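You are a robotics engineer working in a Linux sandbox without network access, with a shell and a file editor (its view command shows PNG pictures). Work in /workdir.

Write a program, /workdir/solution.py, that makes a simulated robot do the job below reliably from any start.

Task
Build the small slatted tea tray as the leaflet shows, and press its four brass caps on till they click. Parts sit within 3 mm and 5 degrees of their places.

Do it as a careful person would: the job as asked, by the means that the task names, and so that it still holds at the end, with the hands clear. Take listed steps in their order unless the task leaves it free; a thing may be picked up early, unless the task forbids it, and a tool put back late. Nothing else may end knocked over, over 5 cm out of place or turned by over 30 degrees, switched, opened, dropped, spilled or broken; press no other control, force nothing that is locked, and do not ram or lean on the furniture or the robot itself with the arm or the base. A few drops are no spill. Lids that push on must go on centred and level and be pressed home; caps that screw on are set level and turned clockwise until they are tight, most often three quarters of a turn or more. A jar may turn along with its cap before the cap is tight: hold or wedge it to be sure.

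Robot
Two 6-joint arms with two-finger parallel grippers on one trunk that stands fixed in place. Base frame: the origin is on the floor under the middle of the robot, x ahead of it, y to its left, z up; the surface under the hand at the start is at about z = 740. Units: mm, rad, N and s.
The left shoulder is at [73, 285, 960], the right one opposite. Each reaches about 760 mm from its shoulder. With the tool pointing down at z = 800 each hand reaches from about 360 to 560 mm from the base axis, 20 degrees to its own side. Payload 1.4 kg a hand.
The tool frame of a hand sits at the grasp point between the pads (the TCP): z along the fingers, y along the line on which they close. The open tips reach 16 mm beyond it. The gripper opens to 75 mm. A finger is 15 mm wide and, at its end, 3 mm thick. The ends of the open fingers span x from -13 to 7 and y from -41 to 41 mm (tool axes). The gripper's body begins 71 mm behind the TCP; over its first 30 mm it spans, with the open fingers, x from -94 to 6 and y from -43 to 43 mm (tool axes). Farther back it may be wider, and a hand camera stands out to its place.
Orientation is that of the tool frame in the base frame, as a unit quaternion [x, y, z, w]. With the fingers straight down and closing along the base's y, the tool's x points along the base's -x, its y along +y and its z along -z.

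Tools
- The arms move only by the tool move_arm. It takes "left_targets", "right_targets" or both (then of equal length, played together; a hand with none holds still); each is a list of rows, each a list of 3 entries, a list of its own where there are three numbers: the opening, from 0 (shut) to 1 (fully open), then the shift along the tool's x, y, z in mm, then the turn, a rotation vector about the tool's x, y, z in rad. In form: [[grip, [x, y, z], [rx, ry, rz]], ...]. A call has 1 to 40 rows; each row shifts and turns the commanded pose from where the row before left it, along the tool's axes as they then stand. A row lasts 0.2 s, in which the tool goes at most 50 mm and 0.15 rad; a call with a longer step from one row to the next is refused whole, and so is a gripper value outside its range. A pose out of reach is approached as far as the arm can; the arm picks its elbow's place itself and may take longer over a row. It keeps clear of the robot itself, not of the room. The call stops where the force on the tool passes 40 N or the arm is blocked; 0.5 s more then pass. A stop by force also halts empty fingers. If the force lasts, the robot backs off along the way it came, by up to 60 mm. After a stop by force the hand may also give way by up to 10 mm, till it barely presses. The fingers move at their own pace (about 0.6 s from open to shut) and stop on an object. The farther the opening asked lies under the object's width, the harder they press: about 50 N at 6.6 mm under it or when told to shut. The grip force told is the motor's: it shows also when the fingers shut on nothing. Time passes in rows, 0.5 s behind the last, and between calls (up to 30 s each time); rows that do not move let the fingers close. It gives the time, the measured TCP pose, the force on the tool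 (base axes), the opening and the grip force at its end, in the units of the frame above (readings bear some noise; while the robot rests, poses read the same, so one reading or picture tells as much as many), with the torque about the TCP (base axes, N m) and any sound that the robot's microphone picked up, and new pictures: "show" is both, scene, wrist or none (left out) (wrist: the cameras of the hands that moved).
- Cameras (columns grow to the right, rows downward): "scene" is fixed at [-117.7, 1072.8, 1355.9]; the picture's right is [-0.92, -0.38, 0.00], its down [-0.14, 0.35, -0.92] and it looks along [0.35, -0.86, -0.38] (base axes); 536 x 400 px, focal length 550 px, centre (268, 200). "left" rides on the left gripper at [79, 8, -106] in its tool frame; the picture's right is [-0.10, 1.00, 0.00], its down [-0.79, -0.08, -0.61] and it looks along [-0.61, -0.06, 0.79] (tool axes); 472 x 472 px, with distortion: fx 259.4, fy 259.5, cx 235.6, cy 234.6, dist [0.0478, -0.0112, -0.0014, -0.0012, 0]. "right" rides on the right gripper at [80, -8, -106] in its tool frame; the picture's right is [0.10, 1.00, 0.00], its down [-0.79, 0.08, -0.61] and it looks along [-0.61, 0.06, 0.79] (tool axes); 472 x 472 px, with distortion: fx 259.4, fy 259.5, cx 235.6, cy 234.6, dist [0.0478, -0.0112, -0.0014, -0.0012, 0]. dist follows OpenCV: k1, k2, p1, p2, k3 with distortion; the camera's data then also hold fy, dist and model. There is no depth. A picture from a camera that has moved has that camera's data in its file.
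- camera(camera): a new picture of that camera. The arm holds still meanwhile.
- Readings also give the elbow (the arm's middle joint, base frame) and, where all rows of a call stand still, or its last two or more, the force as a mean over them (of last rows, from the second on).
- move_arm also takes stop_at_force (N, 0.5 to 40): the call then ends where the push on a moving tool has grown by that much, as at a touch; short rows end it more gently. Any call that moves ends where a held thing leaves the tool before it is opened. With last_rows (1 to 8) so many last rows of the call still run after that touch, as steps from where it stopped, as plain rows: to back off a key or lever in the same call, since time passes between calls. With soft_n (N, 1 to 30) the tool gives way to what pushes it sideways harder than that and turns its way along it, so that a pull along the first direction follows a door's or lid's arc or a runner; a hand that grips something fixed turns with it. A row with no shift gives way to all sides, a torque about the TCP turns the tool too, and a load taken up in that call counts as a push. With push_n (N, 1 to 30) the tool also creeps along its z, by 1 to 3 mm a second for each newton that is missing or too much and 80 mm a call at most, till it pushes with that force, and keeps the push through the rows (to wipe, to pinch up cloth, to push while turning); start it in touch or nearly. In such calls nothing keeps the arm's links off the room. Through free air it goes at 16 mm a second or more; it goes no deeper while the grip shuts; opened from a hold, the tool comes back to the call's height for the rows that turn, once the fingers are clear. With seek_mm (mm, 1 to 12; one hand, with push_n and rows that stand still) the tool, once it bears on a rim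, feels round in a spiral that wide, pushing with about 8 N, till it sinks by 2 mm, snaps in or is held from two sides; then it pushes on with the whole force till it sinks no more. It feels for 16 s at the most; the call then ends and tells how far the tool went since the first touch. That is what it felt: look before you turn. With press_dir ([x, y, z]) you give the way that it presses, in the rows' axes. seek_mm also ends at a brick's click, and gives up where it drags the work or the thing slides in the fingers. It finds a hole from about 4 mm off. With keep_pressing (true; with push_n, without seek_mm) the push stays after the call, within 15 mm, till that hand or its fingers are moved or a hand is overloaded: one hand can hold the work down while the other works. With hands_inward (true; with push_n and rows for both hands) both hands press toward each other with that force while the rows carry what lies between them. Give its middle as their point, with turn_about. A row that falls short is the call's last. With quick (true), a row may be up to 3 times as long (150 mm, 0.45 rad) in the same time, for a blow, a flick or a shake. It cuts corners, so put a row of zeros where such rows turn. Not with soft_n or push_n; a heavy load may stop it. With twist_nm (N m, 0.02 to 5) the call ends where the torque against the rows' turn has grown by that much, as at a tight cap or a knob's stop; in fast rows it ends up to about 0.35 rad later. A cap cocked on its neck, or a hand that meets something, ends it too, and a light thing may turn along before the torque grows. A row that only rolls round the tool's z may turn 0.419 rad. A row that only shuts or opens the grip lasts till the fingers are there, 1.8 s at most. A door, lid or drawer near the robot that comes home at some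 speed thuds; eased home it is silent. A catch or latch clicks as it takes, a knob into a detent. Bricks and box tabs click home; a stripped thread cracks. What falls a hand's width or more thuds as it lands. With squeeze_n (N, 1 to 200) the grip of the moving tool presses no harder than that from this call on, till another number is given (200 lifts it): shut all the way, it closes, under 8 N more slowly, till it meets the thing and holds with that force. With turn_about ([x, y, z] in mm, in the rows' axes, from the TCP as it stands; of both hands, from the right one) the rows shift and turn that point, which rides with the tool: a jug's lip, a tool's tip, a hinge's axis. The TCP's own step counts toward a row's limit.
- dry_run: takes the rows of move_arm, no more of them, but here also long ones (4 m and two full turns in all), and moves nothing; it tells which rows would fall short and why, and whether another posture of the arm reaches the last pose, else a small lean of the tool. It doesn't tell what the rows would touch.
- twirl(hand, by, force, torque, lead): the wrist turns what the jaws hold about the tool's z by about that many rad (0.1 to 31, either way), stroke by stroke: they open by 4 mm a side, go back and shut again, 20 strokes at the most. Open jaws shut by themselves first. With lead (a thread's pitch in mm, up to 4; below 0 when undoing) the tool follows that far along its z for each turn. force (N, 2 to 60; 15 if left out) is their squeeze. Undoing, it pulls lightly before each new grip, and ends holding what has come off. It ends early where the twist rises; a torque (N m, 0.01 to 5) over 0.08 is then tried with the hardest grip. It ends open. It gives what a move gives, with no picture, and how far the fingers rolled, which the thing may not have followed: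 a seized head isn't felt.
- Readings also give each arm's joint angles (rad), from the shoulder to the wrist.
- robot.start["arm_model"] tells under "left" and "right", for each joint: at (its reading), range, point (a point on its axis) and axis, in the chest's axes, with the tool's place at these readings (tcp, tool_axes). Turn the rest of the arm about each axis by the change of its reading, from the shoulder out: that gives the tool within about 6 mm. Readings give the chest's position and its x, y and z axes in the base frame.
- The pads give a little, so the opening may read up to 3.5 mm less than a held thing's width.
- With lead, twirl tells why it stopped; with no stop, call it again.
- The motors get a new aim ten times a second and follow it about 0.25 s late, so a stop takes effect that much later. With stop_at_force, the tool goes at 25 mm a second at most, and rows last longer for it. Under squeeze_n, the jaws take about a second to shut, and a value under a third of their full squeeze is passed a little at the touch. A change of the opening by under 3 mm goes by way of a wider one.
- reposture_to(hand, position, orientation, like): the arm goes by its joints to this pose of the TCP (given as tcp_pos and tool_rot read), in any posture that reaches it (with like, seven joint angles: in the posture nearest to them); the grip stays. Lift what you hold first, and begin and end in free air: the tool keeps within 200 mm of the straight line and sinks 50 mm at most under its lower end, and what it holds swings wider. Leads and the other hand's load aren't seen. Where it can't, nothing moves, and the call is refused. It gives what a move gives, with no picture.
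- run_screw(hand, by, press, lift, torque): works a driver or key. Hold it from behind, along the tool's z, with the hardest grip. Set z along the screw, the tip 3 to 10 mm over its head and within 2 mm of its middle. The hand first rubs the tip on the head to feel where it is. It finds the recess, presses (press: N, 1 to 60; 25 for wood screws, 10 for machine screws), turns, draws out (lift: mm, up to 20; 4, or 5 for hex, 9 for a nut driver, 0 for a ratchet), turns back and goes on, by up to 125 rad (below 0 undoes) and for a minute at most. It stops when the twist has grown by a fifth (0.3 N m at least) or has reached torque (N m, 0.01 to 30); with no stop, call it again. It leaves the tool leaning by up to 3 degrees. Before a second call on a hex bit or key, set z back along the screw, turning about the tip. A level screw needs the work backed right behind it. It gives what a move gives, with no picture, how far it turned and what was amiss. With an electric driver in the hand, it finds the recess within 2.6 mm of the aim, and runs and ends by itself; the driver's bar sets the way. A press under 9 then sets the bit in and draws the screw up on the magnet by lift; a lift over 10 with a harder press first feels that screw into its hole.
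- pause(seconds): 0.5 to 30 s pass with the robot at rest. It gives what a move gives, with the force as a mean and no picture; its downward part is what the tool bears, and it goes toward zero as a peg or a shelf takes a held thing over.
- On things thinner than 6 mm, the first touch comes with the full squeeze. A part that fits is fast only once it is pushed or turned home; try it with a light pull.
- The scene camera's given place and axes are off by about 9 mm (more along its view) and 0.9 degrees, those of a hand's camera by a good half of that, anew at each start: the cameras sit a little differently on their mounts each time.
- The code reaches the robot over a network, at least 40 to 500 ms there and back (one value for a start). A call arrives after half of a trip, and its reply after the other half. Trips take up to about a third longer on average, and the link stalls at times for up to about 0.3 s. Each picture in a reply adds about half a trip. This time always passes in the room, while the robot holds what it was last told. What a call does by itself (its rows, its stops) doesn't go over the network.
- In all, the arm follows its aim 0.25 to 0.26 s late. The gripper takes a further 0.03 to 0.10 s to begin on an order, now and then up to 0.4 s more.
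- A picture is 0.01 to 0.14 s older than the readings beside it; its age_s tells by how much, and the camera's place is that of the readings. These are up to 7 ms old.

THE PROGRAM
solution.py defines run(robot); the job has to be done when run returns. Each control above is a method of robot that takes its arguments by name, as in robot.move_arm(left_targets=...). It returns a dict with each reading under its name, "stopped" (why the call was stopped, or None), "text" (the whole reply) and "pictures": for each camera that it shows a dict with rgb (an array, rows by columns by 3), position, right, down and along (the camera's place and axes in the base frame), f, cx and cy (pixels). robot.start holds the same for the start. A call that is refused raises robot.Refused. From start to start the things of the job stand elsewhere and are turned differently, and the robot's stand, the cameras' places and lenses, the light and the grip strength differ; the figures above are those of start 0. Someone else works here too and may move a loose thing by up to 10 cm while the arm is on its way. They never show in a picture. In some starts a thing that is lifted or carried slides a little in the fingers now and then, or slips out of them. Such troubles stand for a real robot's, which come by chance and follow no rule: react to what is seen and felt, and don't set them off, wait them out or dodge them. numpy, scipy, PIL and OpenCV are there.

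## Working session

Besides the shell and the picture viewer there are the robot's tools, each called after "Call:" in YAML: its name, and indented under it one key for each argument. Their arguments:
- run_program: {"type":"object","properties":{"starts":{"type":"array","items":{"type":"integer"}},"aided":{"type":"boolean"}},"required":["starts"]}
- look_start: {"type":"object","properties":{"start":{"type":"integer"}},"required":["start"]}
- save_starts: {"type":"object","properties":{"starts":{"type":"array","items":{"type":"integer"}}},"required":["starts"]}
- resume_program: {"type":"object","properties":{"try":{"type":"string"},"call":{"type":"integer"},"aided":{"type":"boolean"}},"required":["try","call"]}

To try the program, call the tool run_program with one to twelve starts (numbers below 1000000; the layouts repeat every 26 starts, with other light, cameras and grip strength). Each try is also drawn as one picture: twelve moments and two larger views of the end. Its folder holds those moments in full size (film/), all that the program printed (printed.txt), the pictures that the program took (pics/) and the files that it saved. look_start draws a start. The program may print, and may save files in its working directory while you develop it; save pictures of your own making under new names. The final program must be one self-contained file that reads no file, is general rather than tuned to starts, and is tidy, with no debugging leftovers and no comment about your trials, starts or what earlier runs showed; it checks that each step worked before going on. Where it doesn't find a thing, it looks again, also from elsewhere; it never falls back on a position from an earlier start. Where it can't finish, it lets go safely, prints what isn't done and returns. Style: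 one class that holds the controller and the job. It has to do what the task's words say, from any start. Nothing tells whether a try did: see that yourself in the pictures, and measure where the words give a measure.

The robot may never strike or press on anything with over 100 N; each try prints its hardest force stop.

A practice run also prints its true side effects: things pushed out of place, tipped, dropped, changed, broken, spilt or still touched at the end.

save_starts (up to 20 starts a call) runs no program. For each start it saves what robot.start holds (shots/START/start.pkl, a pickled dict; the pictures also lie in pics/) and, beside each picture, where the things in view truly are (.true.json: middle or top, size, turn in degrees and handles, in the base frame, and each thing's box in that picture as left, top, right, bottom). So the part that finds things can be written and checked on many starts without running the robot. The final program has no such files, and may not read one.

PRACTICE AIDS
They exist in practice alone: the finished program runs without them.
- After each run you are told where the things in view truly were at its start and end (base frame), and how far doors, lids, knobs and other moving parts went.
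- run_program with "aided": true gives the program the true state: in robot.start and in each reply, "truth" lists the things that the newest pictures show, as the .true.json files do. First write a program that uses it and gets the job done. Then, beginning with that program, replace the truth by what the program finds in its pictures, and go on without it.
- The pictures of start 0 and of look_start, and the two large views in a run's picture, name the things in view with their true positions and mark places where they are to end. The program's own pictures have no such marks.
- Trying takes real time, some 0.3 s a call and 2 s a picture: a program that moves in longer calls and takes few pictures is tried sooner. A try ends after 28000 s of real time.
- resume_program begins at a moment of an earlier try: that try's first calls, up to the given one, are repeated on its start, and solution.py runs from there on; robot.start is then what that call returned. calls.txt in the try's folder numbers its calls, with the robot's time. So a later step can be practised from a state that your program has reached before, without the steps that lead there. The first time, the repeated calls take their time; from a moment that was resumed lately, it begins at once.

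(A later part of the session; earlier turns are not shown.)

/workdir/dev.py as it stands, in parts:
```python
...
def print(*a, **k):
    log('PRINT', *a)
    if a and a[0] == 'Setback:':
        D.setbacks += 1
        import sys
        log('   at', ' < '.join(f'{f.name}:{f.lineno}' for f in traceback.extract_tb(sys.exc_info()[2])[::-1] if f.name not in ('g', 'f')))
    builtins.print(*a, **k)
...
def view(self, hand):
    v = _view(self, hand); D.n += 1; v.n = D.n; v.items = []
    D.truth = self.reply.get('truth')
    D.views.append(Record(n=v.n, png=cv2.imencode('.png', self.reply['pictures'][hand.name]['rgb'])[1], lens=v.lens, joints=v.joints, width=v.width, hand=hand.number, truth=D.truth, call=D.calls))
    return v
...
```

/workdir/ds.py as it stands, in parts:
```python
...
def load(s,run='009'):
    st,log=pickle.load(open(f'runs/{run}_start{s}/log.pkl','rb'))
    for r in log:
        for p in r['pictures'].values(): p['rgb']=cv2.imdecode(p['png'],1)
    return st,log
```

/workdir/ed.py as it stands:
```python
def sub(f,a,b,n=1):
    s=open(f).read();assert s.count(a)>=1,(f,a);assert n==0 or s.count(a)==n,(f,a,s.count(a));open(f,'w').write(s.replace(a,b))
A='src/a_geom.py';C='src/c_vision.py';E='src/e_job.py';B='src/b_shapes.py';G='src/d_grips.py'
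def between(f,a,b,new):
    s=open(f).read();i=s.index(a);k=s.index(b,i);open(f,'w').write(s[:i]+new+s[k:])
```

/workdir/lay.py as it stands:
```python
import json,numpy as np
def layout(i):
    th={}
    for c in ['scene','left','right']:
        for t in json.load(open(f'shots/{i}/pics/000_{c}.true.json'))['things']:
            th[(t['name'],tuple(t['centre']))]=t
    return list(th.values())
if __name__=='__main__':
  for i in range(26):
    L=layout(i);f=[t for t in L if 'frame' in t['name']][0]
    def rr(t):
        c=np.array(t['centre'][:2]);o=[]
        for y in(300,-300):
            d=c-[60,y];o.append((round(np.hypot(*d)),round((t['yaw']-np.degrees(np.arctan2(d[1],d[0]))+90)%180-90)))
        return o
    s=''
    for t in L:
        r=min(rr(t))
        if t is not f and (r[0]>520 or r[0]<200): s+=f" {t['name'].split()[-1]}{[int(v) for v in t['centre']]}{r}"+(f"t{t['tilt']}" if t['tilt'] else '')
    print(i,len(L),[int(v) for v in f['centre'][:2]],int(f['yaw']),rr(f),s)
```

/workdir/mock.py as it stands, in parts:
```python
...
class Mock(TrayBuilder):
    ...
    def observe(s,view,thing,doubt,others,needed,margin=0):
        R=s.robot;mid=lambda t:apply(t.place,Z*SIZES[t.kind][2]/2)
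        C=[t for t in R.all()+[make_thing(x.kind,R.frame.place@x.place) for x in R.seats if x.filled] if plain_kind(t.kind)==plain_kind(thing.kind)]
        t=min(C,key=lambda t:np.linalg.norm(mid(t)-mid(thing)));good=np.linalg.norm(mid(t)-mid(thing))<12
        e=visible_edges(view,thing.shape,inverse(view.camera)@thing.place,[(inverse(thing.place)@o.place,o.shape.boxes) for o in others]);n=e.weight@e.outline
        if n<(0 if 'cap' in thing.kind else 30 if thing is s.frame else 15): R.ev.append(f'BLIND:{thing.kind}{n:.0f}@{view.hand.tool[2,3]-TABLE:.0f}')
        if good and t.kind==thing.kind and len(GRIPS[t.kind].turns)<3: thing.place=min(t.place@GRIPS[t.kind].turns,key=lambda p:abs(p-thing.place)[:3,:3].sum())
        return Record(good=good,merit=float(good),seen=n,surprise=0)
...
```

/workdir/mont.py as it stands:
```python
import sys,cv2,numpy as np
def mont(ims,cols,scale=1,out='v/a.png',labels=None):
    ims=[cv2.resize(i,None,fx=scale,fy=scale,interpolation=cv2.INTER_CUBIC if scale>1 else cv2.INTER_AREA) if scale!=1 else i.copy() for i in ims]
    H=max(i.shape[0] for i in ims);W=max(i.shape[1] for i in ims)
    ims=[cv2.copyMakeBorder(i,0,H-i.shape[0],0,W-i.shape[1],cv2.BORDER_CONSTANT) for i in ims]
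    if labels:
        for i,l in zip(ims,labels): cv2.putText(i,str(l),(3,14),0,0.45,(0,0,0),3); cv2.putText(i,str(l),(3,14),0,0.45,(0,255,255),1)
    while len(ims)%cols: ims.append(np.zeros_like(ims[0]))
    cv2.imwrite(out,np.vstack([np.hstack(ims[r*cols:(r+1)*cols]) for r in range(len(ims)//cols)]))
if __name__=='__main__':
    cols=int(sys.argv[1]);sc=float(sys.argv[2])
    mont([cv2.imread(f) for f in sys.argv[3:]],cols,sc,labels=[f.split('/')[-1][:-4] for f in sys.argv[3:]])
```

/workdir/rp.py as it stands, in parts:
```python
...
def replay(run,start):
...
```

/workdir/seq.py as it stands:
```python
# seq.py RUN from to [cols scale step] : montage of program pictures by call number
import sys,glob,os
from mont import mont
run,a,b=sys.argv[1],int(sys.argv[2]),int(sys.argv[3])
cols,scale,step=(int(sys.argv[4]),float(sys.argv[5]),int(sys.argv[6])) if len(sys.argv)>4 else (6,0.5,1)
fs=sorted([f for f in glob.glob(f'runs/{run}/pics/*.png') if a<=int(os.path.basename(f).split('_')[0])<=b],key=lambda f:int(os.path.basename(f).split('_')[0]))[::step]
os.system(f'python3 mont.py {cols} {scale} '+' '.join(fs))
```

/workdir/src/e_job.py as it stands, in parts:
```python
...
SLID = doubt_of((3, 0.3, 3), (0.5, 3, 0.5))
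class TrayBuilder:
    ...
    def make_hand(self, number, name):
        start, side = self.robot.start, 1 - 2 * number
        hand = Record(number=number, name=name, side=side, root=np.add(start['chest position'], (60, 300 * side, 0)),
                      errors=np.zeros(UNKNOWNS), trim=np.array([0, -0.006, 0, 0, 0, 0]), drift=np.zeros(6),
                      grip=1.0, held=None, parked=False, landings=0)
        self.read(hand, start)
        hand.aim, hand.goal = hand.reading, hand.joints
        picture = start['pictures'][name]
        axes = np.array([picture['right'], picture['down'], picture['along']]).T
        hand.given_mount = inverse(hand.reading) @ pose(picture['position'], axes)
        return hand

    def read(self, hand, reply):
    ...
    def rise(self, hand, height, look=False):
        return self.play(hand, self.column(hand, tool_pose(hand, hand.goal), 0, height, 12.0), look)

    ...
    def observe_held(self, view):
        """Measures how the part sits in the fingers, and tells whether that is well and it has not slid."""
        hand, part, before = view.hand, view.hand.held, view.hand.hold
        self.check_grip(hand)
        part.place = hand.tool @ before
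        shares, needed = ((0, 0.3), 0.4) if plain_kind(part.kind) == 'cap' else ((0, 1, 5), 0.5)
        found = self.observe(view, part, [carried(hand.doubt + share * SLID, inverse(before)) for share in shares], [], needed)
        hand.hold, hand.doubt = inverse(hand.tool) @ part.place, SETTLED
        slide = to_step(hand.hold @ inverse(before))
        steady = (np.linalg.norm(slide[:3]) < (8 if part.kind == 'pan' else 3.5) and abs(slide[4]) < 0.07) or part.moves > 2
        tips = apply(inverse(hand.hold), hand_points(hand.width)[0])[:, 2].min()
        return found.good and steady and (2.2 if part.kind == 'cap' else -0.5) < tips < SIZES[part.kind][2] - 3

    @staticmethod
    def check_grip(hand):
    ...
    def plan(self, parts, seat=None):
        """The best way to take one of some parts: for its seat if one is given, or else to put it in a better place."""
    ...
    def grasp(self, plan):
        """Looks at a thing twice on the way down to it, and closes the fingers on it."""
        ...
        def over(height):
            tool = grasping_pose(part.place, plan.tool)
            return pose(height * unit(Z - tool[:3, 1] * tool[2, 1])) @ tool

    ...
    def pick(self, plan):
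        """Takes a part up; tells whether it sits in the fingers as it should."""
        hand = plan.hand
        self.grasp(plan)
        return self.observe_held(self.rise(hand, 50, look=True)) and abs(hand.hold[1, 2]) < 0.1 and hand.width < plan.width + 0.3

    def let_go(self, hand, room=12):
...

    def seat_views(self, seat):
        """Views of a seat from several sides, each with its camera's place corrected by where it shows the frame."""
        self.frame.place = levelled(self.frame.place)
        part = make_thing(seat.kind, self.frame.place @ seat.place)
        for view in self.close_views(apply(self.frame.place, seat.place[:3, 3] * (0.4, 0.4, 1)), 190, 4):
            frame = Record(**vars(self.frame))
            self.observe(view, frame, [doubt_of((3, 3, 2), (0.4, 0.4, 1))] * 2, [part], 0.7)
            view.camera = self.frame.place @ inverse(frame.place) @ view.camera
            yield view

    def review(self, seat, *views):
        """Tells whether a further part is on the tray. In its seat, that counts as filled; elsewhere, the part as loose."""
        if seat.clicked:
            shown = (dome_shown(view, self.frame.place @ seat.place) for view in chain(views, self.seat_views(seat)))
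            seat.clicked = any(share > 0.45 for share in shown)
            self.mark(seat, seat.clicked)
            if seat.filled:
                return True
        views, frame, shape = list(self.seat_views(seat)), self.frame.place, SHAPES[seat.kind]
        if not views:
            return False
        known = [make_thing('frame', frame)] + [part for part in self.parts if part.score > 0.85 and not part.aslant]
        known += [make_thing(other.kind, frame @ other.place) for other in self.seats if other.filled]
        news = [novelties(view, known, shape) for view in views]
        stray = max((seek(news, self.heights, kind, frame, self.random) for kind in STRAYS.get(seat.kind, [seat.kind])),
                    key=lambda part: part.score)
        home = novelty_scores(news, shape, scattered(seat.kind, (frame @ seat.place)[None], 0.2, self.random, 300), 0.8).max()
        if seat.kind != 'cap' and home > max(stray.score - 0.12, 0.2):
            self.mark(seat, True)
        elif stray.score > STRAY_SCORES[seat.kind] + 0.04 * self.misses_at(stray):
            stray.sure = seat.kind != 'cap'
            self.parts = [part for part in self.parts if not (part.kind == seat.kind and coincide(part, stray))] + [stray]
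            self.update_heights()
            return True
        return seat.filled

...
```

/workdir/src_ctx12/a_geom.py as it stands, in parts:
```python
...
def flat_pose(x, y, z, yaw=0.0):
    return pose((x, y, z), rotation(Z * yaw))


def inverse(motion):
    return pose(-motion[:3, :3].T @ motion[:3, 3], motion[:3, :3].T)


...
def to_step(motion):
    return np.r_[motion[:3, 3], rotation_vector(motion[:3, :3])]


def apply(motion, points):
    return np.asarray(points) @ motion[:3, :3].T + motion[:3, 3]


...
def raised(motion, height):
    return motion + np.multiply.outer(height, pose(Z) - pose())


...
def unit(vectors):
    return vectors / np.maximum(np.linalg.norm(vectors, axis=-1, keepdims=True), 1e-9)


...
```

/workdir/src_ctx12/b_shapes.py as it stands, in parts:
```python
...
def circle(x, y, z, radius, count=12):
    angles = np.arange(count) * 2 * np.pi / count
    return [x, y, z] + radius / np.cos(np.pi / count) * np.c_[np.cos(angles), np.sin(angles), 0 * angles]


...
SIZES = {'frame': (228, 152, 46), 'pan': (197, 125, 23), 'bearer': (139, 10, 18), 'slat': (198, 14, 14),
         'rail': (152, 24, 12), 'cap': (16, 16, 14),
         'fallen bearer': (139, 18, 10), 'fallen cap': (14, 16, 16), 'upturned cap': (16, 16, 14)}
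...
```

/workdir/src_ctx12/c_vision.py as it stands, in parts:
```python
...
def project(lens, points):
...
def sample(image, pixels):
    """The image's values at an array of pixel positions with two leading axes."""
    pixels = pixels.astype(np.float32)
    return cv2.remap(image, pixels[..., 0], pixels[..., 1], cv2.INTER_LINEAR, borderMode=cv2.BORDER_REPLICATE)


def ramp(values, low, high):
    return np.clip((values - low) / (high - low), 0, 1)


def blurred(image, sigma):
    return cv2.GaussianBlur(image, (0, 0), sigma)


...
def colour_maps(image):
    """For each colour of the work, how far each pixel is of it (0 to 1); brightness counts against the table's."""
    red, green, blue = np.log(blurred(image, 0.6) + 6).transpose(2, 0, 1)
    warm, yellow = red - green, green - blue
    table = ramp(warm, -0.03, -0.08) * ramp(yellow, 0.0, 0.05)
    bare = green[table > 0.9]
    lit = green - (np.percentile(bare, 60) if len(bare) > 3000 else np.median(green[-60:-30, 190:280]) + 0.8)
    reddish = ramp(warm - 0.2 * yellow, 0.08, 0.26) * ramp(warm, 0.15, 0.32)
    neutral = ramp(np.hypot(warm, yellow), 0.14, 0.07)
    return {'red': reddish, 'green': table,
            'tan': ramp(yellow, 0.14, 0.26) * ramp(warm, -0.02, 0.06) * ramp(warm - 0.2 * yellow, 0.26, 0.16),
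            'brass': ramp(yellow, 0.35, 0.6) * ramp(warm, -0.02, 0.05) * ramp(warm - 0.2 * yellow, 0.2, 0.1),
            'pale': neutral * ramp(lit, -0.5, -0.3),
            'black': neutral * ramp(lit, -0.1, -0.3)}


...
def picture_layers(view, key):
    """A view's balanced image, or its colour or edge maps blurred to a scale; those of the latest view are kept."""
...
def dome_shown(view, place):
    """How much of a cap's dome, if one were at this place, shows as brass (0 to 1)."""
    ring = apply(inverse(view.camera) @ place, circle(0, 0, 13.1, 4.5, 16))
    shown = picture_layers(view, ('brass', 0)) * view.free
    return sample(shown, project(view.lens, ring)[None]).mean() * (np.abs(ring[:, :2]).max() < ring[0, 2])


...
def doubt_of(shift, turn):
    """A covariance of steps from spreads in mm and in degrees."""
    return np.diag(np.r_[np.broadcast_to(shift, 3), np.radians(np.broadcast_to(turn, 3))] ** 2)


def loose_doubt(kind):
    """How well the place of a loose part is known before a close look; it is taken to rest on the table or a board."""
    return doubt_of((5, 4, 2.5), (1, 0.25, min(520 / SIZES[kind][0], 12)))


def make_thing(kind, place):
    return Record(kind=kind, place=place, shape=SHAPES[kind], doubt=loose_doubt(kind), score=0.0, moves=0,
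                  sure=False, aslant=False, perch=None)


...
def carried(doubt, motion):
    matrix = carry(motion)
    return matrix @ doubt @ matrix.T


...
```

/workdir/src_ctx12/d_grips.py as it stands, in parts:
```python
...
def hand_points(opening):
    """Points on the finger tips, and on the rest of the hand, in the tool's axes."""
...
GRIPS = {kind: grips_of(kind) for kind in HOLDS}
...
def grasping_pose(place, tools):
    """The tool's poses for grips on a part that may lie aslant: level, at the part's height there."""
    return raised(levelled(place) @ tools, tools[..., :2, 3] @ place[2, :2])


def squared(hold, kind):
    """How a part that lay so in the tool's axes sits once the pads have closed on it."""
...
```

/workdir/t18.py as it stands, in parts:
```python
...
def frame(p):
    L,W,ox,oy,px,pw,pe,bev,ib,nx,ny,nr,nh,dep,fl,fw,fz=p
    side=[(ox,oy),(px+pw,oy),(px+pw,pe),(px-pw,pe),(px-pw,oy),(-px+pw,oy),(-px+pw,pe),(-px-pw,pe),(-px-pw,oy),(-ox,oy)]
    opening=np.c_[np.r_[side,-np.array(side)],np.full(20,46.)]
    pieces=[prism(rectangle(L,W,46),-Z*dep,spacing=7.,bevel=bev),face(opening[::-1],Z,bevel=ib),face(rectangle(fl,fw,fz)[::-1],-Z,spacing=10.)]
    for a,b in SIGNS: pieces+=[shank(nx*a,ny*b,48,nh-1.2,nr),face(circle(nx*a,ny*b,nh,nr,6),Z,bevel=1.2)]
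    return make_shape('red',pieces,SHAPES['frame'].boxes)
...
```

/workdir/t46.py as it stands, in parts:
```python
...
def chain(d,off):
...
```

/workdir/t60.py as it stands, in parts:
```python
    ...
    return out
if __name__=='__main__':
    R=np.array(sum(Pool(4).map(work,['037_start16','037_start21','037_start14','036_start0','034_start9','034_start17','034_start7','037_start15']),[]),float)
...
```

```bash
cd /workdir && cat > t65.py <<'E'
exec(open('off.py').read())
D=[d for f in sorted(glob.glob('v/dome_*.pkl')) for d in pickle.load(open(f,'rb'))]
def gold(img):
    red,green,blue=np.log(blurred(img,.6)+6).transpose(2,0,1);warm,yellow=red-green,green-blue
    brass=ramp(yellow,0.35,0.6)*ramp(warm,-0.02,0.05)*ramp(warm-0.2*yellow,0.2,0.1)
    return warm,yellow,green,brass
for d in D:
    ring=project(Record(**d['lens']),apply(d['P'],circle(0,0,13.1,4.5,16)))-d['c']+20
    w,y,g,b=gold(d['img']);d['ring']=ring
    d['w'],d['y'],d['g']=[sample(a.astype(np.float32),ring[None])[0] for a in (w,y,g)]
    m=ramp(y,0.2,0.32)*ramp(w,-0.07,-0.02)*ramp(w-0.2*y,0.25,0.15)
    d['new']=sample(m.astype(np.float32),ring[None]).mean()
    d['dist']=np.linalg.norm(d['P'][:3,3]);d['face']=-d['P'][:3,2]@unit(d['P'][:3,3])
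def show(L,key,cols=24):
    ims=[]
    for d in L:
        im=cv2.resize(d['rgb'][4:36,4:36,::-1],None,fx=2,fy=2,interpolation=cv2.INTER_LINEAR)
        im=np.vstack([im,np.zeros((12,64,3),np.uint8)]);cv2.putText(im,f"{d[key]:.2f} {d['old']:.2f}",(0,74),0,.36,(255,255,255),1);ims.append(im)
    while len(ims)%cols: ims.append(ims[0]*0)
    cv2.imwrite('v/a.png',np.vstack([np.hstack(ims[i:i+cols]) for i in range(0,len(ims),cols)]))
if __name__=='__main__':
    print(len(D),np.histogram([d['new'] for d in D],np.linspace(0,1.0001,11))[0],np.histogram([d['old'] for d in D],np.linspace(0,1.0001,11))[0])
    L=sorted([d for d in D if .18<d['new']<.8],key=lambda d:d['new']);print(len(L));show(L,'new')
E
python3 t65.py
```

```text
1051 [417 198  36  27  15  21  32  45  88 172] [628  96  31  41  36  38  48  50  48  35]
203
```

View /workdir/v/a.png

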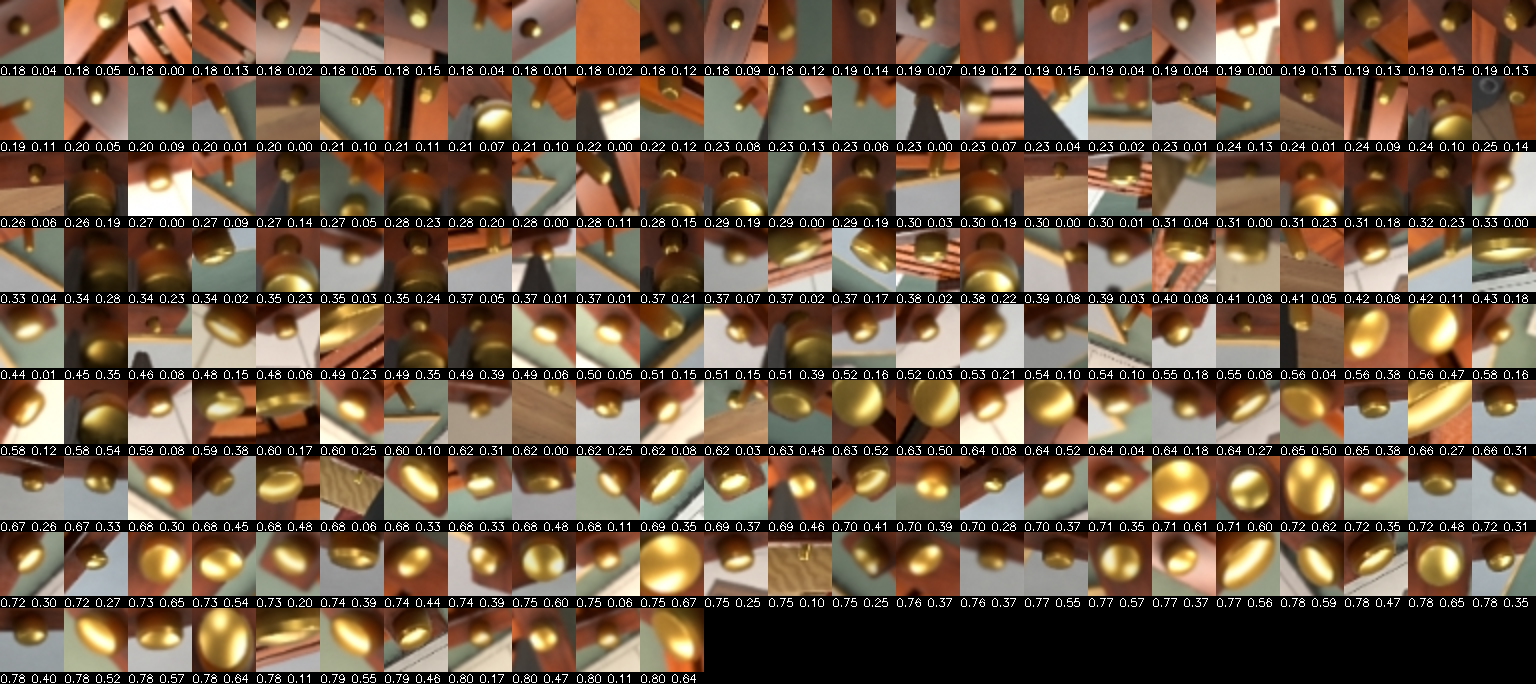

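```bash
cd /workdir && cat > t66.py <<'E'
exec(open('t65.py').read().split("if __name__")[0])
for d in D:
    w,y,g,b=gold(d['img'])
    m=ramp(y,0.1,0.22)*ramp(w,-0.09,-0.04)*ramp(w-0.2*y,0.25,0.15)
    d['n2']=sample(m.astype(np.float32),d['ring'][None]).mean()
for lo,hi in ((0,.4),(.4,.5),(.5,.6),(.6,.7),(.7,.8),(.8,1)):
    S=[d for d in D if lo<d['face']<=hi]
    print(lo,len(S),np.histogram([d['new'] for d in S],np.linspace(0,1.0001,11))[0],np.histogram([d['n2'] for d in S],np.linspace(0,1.0001,11))[0],np.histogram([d['old'] for d in S],np.linspace(0,1.0001,11))[0])
L=sorted([d for d in D if d['face']>.55 and .2<d['new']<.72],key=lambda d:d['new']);print(len(L));show(L,'new',20)
E
python3 t66.py
```

```text
0 83 [53  3  0  6  4  1  1  3  4  8] [50  2  0  4  3  6  2  2  4 10] [65 10  2  2  2  1  1  0  0  0]
0.4 111 [68  0  3  4  3  6  8  0  9 10] [63  2  2  1  2  0  4  8  4 25] [80 11  7  5  4  1  3  0  0  0]
0.5 167 [89  5  6  3  2  6  8 15 17 16] [74 10  4  5  3  1  4  6 14 46] [110   6   7  14  11  11   2   5   1   0]
0.6 169 [64 29  5  4  3  3  9  7 15 30] [52 30 11  3  4  3  5  7 10 44] [108   6   2  11  10  10   8   9   4   1]
0.7 157 [40 50  8  0  0  2  2  6 12 37] [23 47 24  3  0  1  1  2  9 47] [88 12  3  3  4  5 11 12 14  5]
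0.8 364 [103 111  14  10   3   3   4  14  31  71] [ 88 116  20  12   4   4   3   3  22  92] [177  51  10   6   5  10  23  24  29  29]
90
```

View /workdir/v/a.png

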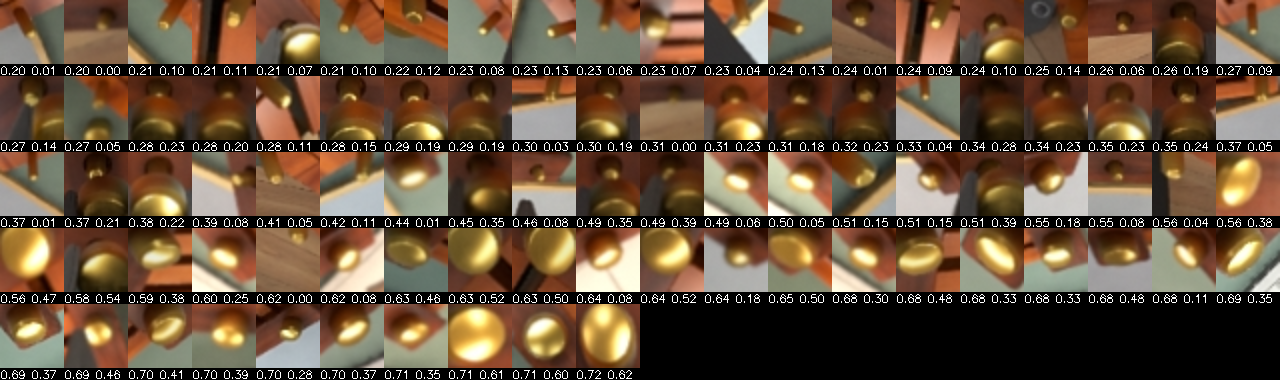

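```bash
cd /workdir && python3 - <<'E'
from ed import *
sub(C, """            'pale': neutral""", """            'gleam': ramp(yellow, 0.2, 0.32) * ramp(warm, -0.07, -0.02) * ramp(warm - 0.2 * yellow, 0.25, 0.15),
            'pale': neutral""")
sub(C, '''    """How much of a cap's dome, if one were at this place, shows as brass (0 to 1)."""
    ring = apply(inverse(view.camera) @ place, circle(0, 0, 13.1, 4.5, 16))
    shown = picture_layers(view, ('brass', 0)) * view.free
    return sample(shown, project(view.lens, ring)[None]).mean() * (np.abs(ring[:, :2]).max() < ring[0, 2])
''', '''    """How much of a cap's dome, if one were at this place, shows as gleaming brass (0 to 1); grazing views don't count."""
    place = inverse(view.camera) @ place
    ring = apply(place, circle(0, 0, 13.1, 4.5, 16))
    if np.abs(ring[:, :2]).max() > ring[0, 2] or place[:3, 2] @ unit(place[:3, 3]) > -0.55:
        return 0.0
    return sample(picture_layers(view, ('gleam', 0)) * view.free, project(view.lens, ring)[None]).mean()
''')
sub(E, '''    def seat_views(self, seat):
        """Views of a seat from several sides, each with its camera's place corrected by where it shows the frame."""
''', '''    def seat_views(self, seat, share):
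        """Views of a point at some share of the way from the frame's middle to a seat, each corrected by the frame."""
''')
sub(E, "seat.place[:3, 3] * (0.4, 0.4, 1)), 190, 4)", "seat.place[:3, 3] * (share, share, 1)), 190, 4)")
sub(E, """            shown = (dome_shown(view, self.frame.place @ seat.place) for view in chain(views, self.seat_views(seat)))
            seat.clicked = any(share > 0.45 for share in shown)
""", """            views = chain(views, self.seat_views(seat, 1.0), self.seat_views(seat, 0.7))
            seat.clicked = any(dome_shown(view, self.frame.place @ seat.place) > 0.55 for view in views)
""")
sub(E, "list(self.seat_views(seat)), self.frame.place", "list(self.seat_views(seat, 0.4)), self.frame.place")
E
grep -n "seat_views\|dome_shown" src/*.py dev.py mock.py | cut -c1-170; n=$(ls runs/039_start37/pics/*.png | tail -1 | xargs basename | cut -d_ -f1); echo $n; python3 seq.py 039_start37 440 $n 12 0.28 1;  python3 -c "
from PIL import Image
print(Image.open('v/a.png').size)"
```

```text
src/c_vision.py:271:def dome_shown(view, place):
src/e_job.py:846:    def seat_views(self, seat, share):
src/e_job.py:859:            views = chain(views, self.seat_views(seat, 1.0), self.seat_views(seat, 0.7))
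src/e_job.py:860:            seat.clicked = any(dome_shown(view, self.frame.place @ seat.place) > 0.55 for view in views)
src/e_job.py:864:        views, frame, shape = list(self.seat_views(seat, 0.4)), self.frame.place, SHAPES[seat.kind]
mock.py:97:        n=len(list(s.seat_views(seat)))
660
(1584, 1188)
```

View /workdir/v/a.png

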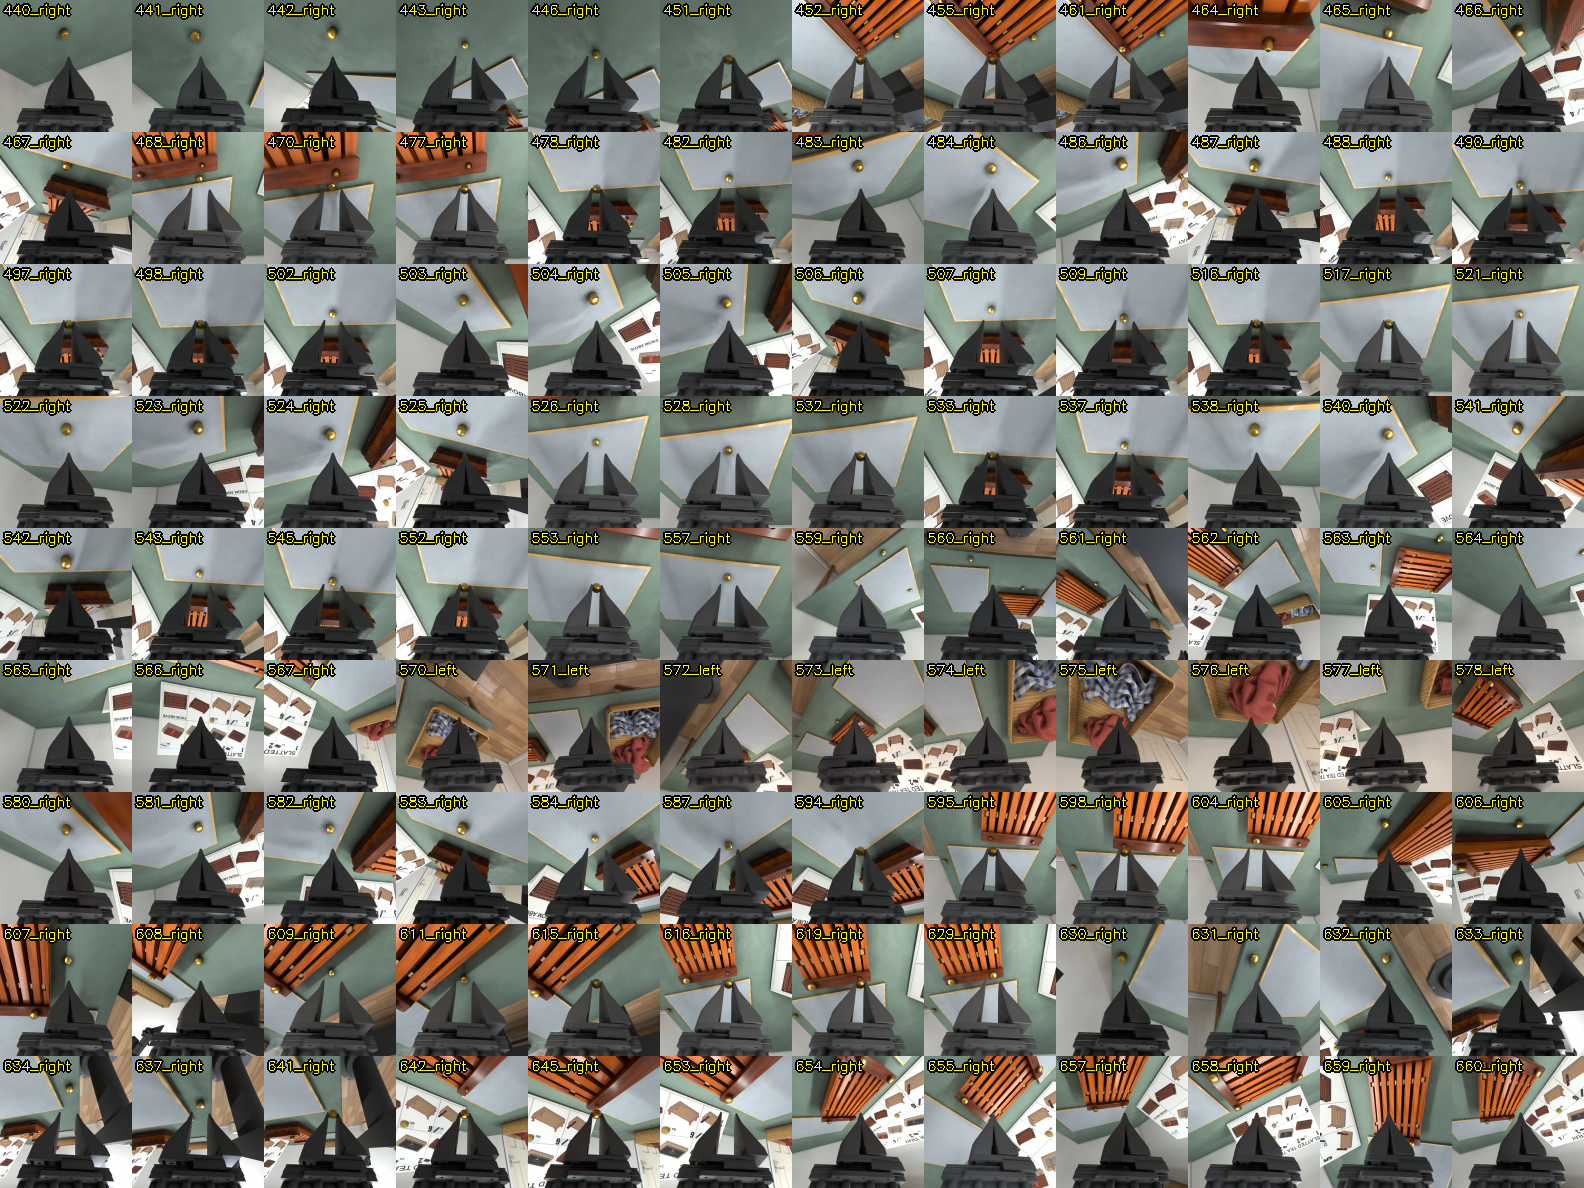

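```bash
cd /workdir && sed -i 's/s.seat_views(seat))/s.seat_views(seat,.4))/' mock.py && P=runs/039_start37/pics && python3 mont.py 5 0.7 $P/{470,477,478,490,497,498,509,516,517,528,532,533,545,552,553}_right.png; cat > t67.py <<'E'
exec(open('rp.py').read())
j,V,byn=replay('039_start37',37)
hand=j.hands[1]
print(np.degrees(hand.errors[:6]).round(1),hand.errors[6:].round(2))
for a,b,c in ((468,470,477),(488,490,497),(507,509,516),(526,528,532),(543,545,552),(584,587,594)):
    v=V(a,30); lay=picture_layers(v,('brass',0))[130:230,190:290]; yy,xx=np.nonzero(lay>.5)
    ray=v.camera[:3,:3]@np.array([(xx.mean()+190-235.6)/259.4,(yy.mean()+130-234.6)/259.4,1]);p=v.camera[:3,3]+ray*(755-v.camera[2,3])/ray[2]
    cap=make_thing('cap',flat_pose(p[0],p[1],748));d=loose_doubt('cap')
    f=j.observe(v,cap,(d,2*d),[],0.0);m1=f.merit
    v=V(b,30);d=cap.doubt+doubt_of(.3,.1);f=j.observe(v,cap,(d,2*d),[],0.0);m2=f.merit
    v=V(c,14.3);T=raised(hand.tool,-50);hold=squared(inverse(T)@cap.place,'cap')
    hand.held,hand.held_width,hand.hold=cap,14.3,hold;un=np.array([1,0,1,0,1,0])
    hand.doubt=carried(cap.doubt,hold)*np.outer(un,un)+doubt_of((.5,.4,.4),(.6,.2,.5))
    p0=cap.place[:3,3].copy();cap.place=hand.tool@hold
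    f=j.observe(v,cap,[carried(hand.doubt+s*SLID,inverse(hold)) for s in (0,.3)],[],0.0)
    h2=inverse(hand.tool)@cap.place;sl=to_step(h2@inverse(hold))
    tips=apply(inverse(h2),hand_points(14.3)[0])[:,2].min()
    print(a,p0.round(1),round(m1,2),round(m2,2),'held',round(f.merit,2),'slide',sl[:3].round(1),np.degrees(sl[3:]).round(1),'tips',round(tips,1),'tilt',np.degrees(np.arccos(-T[2,2])).round(1),'side',round(T[2,1],2),hand.joints.round(2))
    hand.held=None
E
python3 t67.py
```

```text
[-0.5  0.2 -0.1 -3.6  0.9  0.1] [-3.3   1.69  7.46 -0.   -0.    0.    2.41  0.04 -1.36 -0.01 -0.  ]
468 [ 545.6 -289.2  746.4] 0.66 0.51 held 0.55 slide [ 4.7 -0.1  6. ] [ 0. -0. -0.] tips -1.4 tilt 0.2 side 0.0 [-0.06  0.99  1.07  1.14 -0.01 -1.76]
488 [ 523.2 -329.9  748.3] 0.8 0.78 held 0.92 slide [ 0.  -0.   0.3] [ 0. -0. -0.] tips 1.7 tilt 0.2 side 0.0 [ 0.04  0.97  1.08  1.17 -0.01  1.39]
507 [ 519.4 -336.8  749.1] 0.82 0.8 held 0.93 slide [-0.2 -0.  -1.2] [ 0. -0. -0.] tips 1.2 tilt 0.5 side 0.01 [ 0.03  0.94  1.11  1.16 -0.01  1.45]
526 [ 511.4 -342.2  747.4] 0.97 0.9 held 0.91 slide [ 0.2 -0.   0.6] [ 0.  0. -0.] tips 1.5 tilt 0.3 side -0.0 [-0.17  0.88  1.24  1.09 -0.01 -1.59]
543 [ 533.8 -327.5  748.3] 0.82 0.9 held 0.91 slide [ 0.3 -0.   1. ] [0. 0. 0.] tips 2.5 tilt 0.2 side 0.0 [ 0.05  0.99  1.04  1.19 -0.01  1.53]
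584 [ 516.1 -333.6  748.5] 0.94 0.88 held 0.93 slide [ 0.3 -0.   2.1] [0. 0. 0.] tips 3.2 tilt 0.4 side 0.01 [ 0.01  1.06  0.89  1.26 -0.01  0.79]
```

View /workdir/v/a.png

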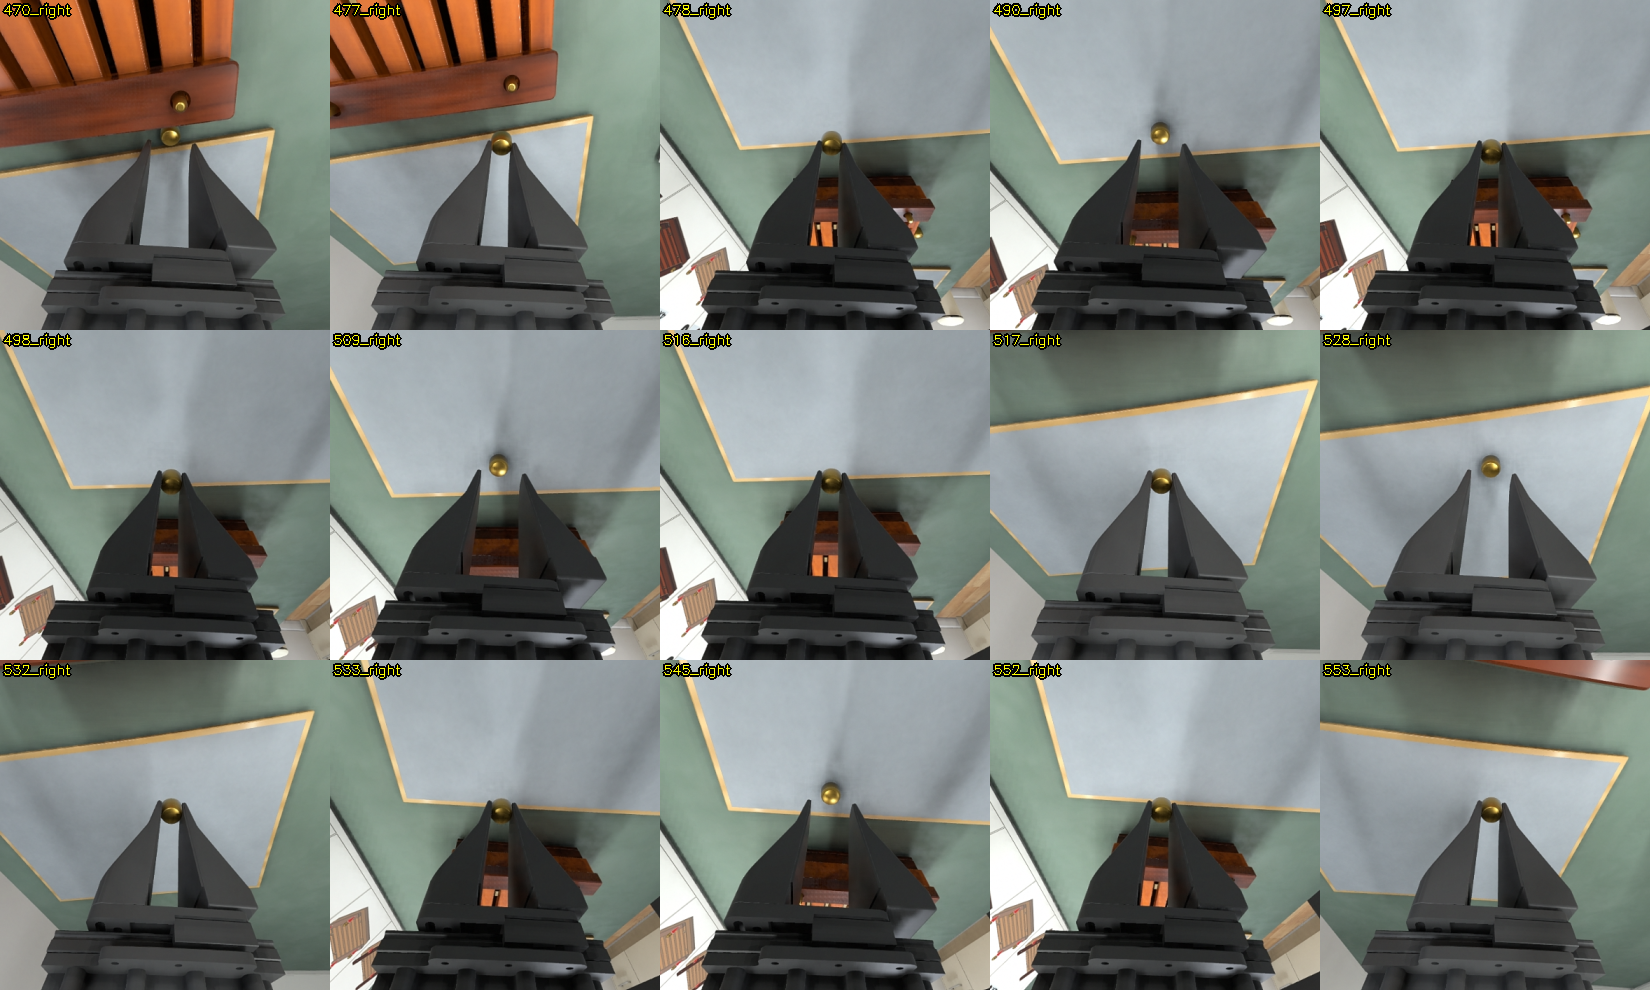

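```bash
cd /workdir && sed -n 1,95p src/d_grips.py; python3 - <<'E'
exec(open('/workdir/off.py').read())
g=GRIPS['cap']
for i in range(len(g.tools)):
    t=g.tools[i,0,0]
    print(i,round(apply(t,hand_points(14.3)[0])[:,2].min(),1),np.degrees(np.arccos(-t[2,2])).round(),g.prices[i].round(2),t[:3,3].round(1))
E
```

```text
# ---------------------------------------------------------------- grips and seats

FULL_OPENING = 75.0
STAND = box((-200, 165), (-440, 440), (793, 861))  # the plate that carries the arms
STAND_FRONT = STAND[1, 0]
PAD = np.array([0.0, 0.0, 9.0])
LEANS = np.radians(np.arange(-36, 43, 6))
SIDES = np.radians([0] + [sign * side for side in (8, 16, 20, 24, 28, 32, 40) for sign in (1, -1)])

# Where the pads may take a part: x, y, the turn of the tool, the width there, the tips' height, and a price.
HOLDS = {'frame': [(x, y, 0, 12, 30, 0) for x in (-30, 0, 30) for y in (-70, 70)]
         + [(x, 0, ROUND, 14, 30, 0.5) for x in (-107, 107)],
         'pan': [(0, 0, 0, 12, 8, 0), (0, 0, ROUND, 50, 8, 0.3)],
         'bearer': [(0, 0, 0, 10, 5, 0), (-21, 0, 0, 10, 5, 0.2), (-42, 0, 0, 10, 5, 1), (21, 0, 0, 10, 5, 2),
                    (-60, 0, 0, 10, 4, 8)],
         'slat': [(-25, 0, 0, 14, 7, 0), (-40, 0, 0, 14, 7, 0.5), (-75, 0, 0, 14, 7, 2.5), (0, 0, 0, 14, 7, 1.5),
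                  (35, 0, 0, 14, 7, 4)],
         'rail': [(0, 0, 0, 24, 3, 0), (-20, 0, 0, 24, 3, 0.4), (20, 0, 0, 24, 3, 1)],
         'cap': [(0, 0, 0, 16, 4.8, 0)],
         'fallen bearer': [(0, 7, ROUND, 6, 1.5, 0), (0, 7, -ROUND, 6, 1.5, 0)]
         + [(x, 0, turn, 18, 2, 0) for x in (-40, 0, 40) for turn in (0, np.pi)],
         'fallen cap': [(2, 0, 0, 16, 2, 0), (2, 0, np.pi, 16, 2, 0)],
         'upturned cap': [(0, 0, 0, 16, 3, 0)]}


def hand_points(opening):
    """Points on the finger tips, and on the rest of the hand, in the tool's axes."""
    tips = [(5, 1.5, 14.3), (-8.4, 1.5, 11.4), (5, 4, 7), (-13, 3, 6), (6, 5, 0), (-18, 3, 0)]
    fingers = [(6, 7.5, -14), (-30, 5, -14), (6, 16, -36), (-22, 13, -36), (-49, 10, -36),
               (6, 27, -61), (-32, 24, -61), (-70, 20, -61)]
    tips, fingers = [np.vstack([(np.array(points) + Y * opening / 2) * (1, sign, 1) for sign in (1, -1)])
                     for points in (tips, fingers)]
    body = [(x, y, -71) for x in (6, -27, -61, -94) for y in (-45, -15, 15, 45)]
    body += [(x, y, z) for x in (6, -94) for y in (-45, 45) for z in (-100, -130)]
    camera = [(x, y, z) for x, z in ((50, -100), (96, -93), (110, -111)) for y in (-30, 0, 30)]
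    return tips, np.vstack([fingers, body, camera])


def jaws(width, height, side):
    """Where the open pads stand on their line, counted from the middle of a part's foot, and how much of it they catch.

    With a lean to the side, the lower finger comes down right beside the part so that the upper one gets over it.
    """
    sine, cosine = abs(np.sin(side)), np.cos(side)
    gap = 7 - 14 * sine
    low, high = 1.6 * sine - (width / 2 + gap) * cosine, width / 2 * cosine + (height - 5) * sine + 7
    return Record(middle=(low + high) / 2, opening=high - low, catch=(height - 1.6) * cosine - (width + max(gap, 0)) * sine)


def gripping_pose(x, y, turn, width, tip_height, height, lean, side):
    """The tool's pose in the axes of a part. With a lean to the side the part rolls into the closing pads."""
    span, attitude = jaws(width, height, side), rotation(rotation(Z * turn)[:, 0] * side) @ tool_attitude(turn, lean)
    lowest = (hand_points(span.opening)[0] @ attitude.T)[:, 2].min()
    offset = np.r_[-(attitude @ PAD)[:2], max(tip_height - 16 * abs(np.sin(side)), 1) - lowest]
    closing = attitude[:, 1] * np.sign(attitude[2, 1])
    level = closing * (1, 1, 0)
    return pose(offset + (x, y, 0) + level * (span.middle - offset @ closing) / np.cos(side) ** 2, attitude)


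def grips_of(kind):
    """All grips on a kind of part. Their tool poses are indexed by grip, lean to the side, and turn of the part.

    A part that lies the wrong way is turned with a grip that leans far one way now, and the other way afterwards.
    """
    count = 24 if SHAPES[kind].axis[2] ** 2 > 0.5 else 1 if kind in TURNED else 2
    turns = np.array([flat_pose(0, 0, 0, yaw) for yaw in np.arange(count) * 2 * np.pi / count])
    sides, height = SIDES[:1] if kind in ('frame', 'pan') else SIDES, SIZES[kind][2]
    holds = [(hold, lean) for hold in HOLDS[kind] for lean in LEANS]
    tools = np.array([[turns @ gripping_pose(*hold[:5], height, lean, side) for side in sides] for hold, lean in holds])
    catches = np.array([[jaws(hold[3], height, side).catch for side in sides] for hold, _ in holds])
    grips = Record(tools=tools, turns=turns, widths=np.array([hold[3] for hold, _ in holds], float),
                   side_prices=np.where(catches > (8 if 'cap' in kind else 3.5), (sides / 0.2) ** 2, np.inf),
                   prices=np.array([hold[5] + ((lean - 0.05) / 0.4) ** 2 + 3 * max(lean, 0) * (kind == 'cap')
                                    for hold, lean in holds]))
    if kind in TURNED:
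        after = (inverse(TURNED[kind][1]) @ tools[:, 0, 0])[:, 2, :3]
        lean = np.arctan2(-after[:, 0], -after[:, 2])
        excess = np.maximum(lean - LEANS[-1], LEANS[0] - lean)
        grips.turning = np.where((excess < 0.35) & (np.abs(after[:, 1]) < 0.1), (excess / 0.15) ** 2, np.inf)
    return grips


GRIPS = {kind: grips_of(kind) for kind in HOLDS}


def hooks_of(kind):
    """The tool's poses in the axes of a part with the shut fingers hooked over its top, to draw it along y."""
    _, width, height = SIZES[kind]
    attitudes = [rotation(-X * lean) @ DOWN @ rotation(Z * (flip + roll))
                 for lean in (0.7, 0.8, 0.9) for flip in (0, np.pi) for roll in (0, 0.35, -0.35)]
    return np.array([pose((0, -width / 2 - 8, height - 3), attitude) @ pose((3, 0, -14)) for attitude in attitudes])


0 4.8 36.0 2.88 [ 5.3  0.  19. ]
1 4.8 30.0 2.06 [ 4.5  0.  18.9]
2 4.8 24.0 1.37 [ 3.7  0.  18.6]
3 4.8 18.0 0.83 [ 2.8  0.  18.2]
4 4.8 12.0 0.42 [ 1.9  0.  17.7]
5 4.8 6.0 0.15 [ 0.9  0.  18.5]
6 4.8 0.0 0.02 [ 0.   0.  19.1]
7 4.8 6.0 0.33 [-0.9  0.  19.5]
8 4.8 12.0 0.79 [-1.9  0.  19.8]
9 4.8 18.0 1.38 [-2.8  0.  19.9]
10 4.8 24.0 2.11 [-3.7  0.  19.9]
11 4.8 30.0 2.97 [-4.5  0.  19.7]
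12 4.8 36.0 3.98 [-5.3  0.  19.3]
13 4.8 42.0 5.11 [-6.   0.  18.8]
```

```bash
cd /workdir && grep -n "def make_thing" -A8 src/*.py && python3 - <<'E'
from ed import *
sub(E, """        tips = apply(inverse(hand.hold), hand_points(hand.width)[0])[:, 2].min()
        return found.good and steady and (2.2 if part.kind == 'cap' else -0.5) < tips < SIZES[part.kind][2] - 3
""", """        tips = apply(inverse(hand.hold), hand_points(hand.width)[0])[:, 2].min()
        hand.too_low = tips < (2.2 if part.kind == 'cap' else -0.5)
        return found.good and steady and not hand.too_low and tips < SIZES[part.kind][2] - 3
""")
sub(E, '''        """Takes a part up; tells whether it sits in the fingers as it should."""
        hand = plan.hand
        self.grasp(plan)
        return self.observe_held(self.rise(hand, 50, look=True)) and abs(hand.hold[1, 2]) < 0.1 and hand.width < plan.width + 0.3
''', '''        """Takes a part up; tells whether it sits in the fingers as it should. After a low grip the next aims higher."""
        hand = plan.hand
        self.grasp(plan)
        well = self.observe_held(self.rise(hand, 50, look=True))
        plan.part.lift += 2.0 * (hand.too_low and plan.part.kind == 'cap')
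        return well and abs(hand.hold[1, 2]) < 0.1 and hand.width < plan.width + 0.3
''')
sub(E, "            tool = grasping_pose(part.place, plan.tool)\n", "            tool = raised(grasping_pose(part.place, plan.tool), part.lift)\n")
sub(E, "grip=1.0, held=None, parked=False, landings=0)", "grip=1.0, held=None, too_low=False, parked=False, landings=0)")
E
python3 seq.py 039_start34 330 480 12 0.28 1
```

```text
src/c_vision.py:340:def make_thing(kind, place):
src/c_vision.py-341-    return Record(kind=kind, place=place, shape=SHAPES[kind], doubt=loose_doubt(kind), score=0.0, moves=0,
src/c_vision.py-342-                  sure=False, aslant=False, perch=None)
src/c_vision.py-343-
src/c_vision.py-344-
src/c_vision.py-345-def carry(motion):
src/c_vision.py-346-    """The matrix that turns a small step in the inner axes of a motion into one in its outer axes."""
src/c_vision.py-347-    matrix = motion[:3, :3]
src/c_vision.py-348-    return np.block([[matrix, skew(motion[:3, 3]) @ matrix], [np.zeros((3, 3)), matrix]])
```

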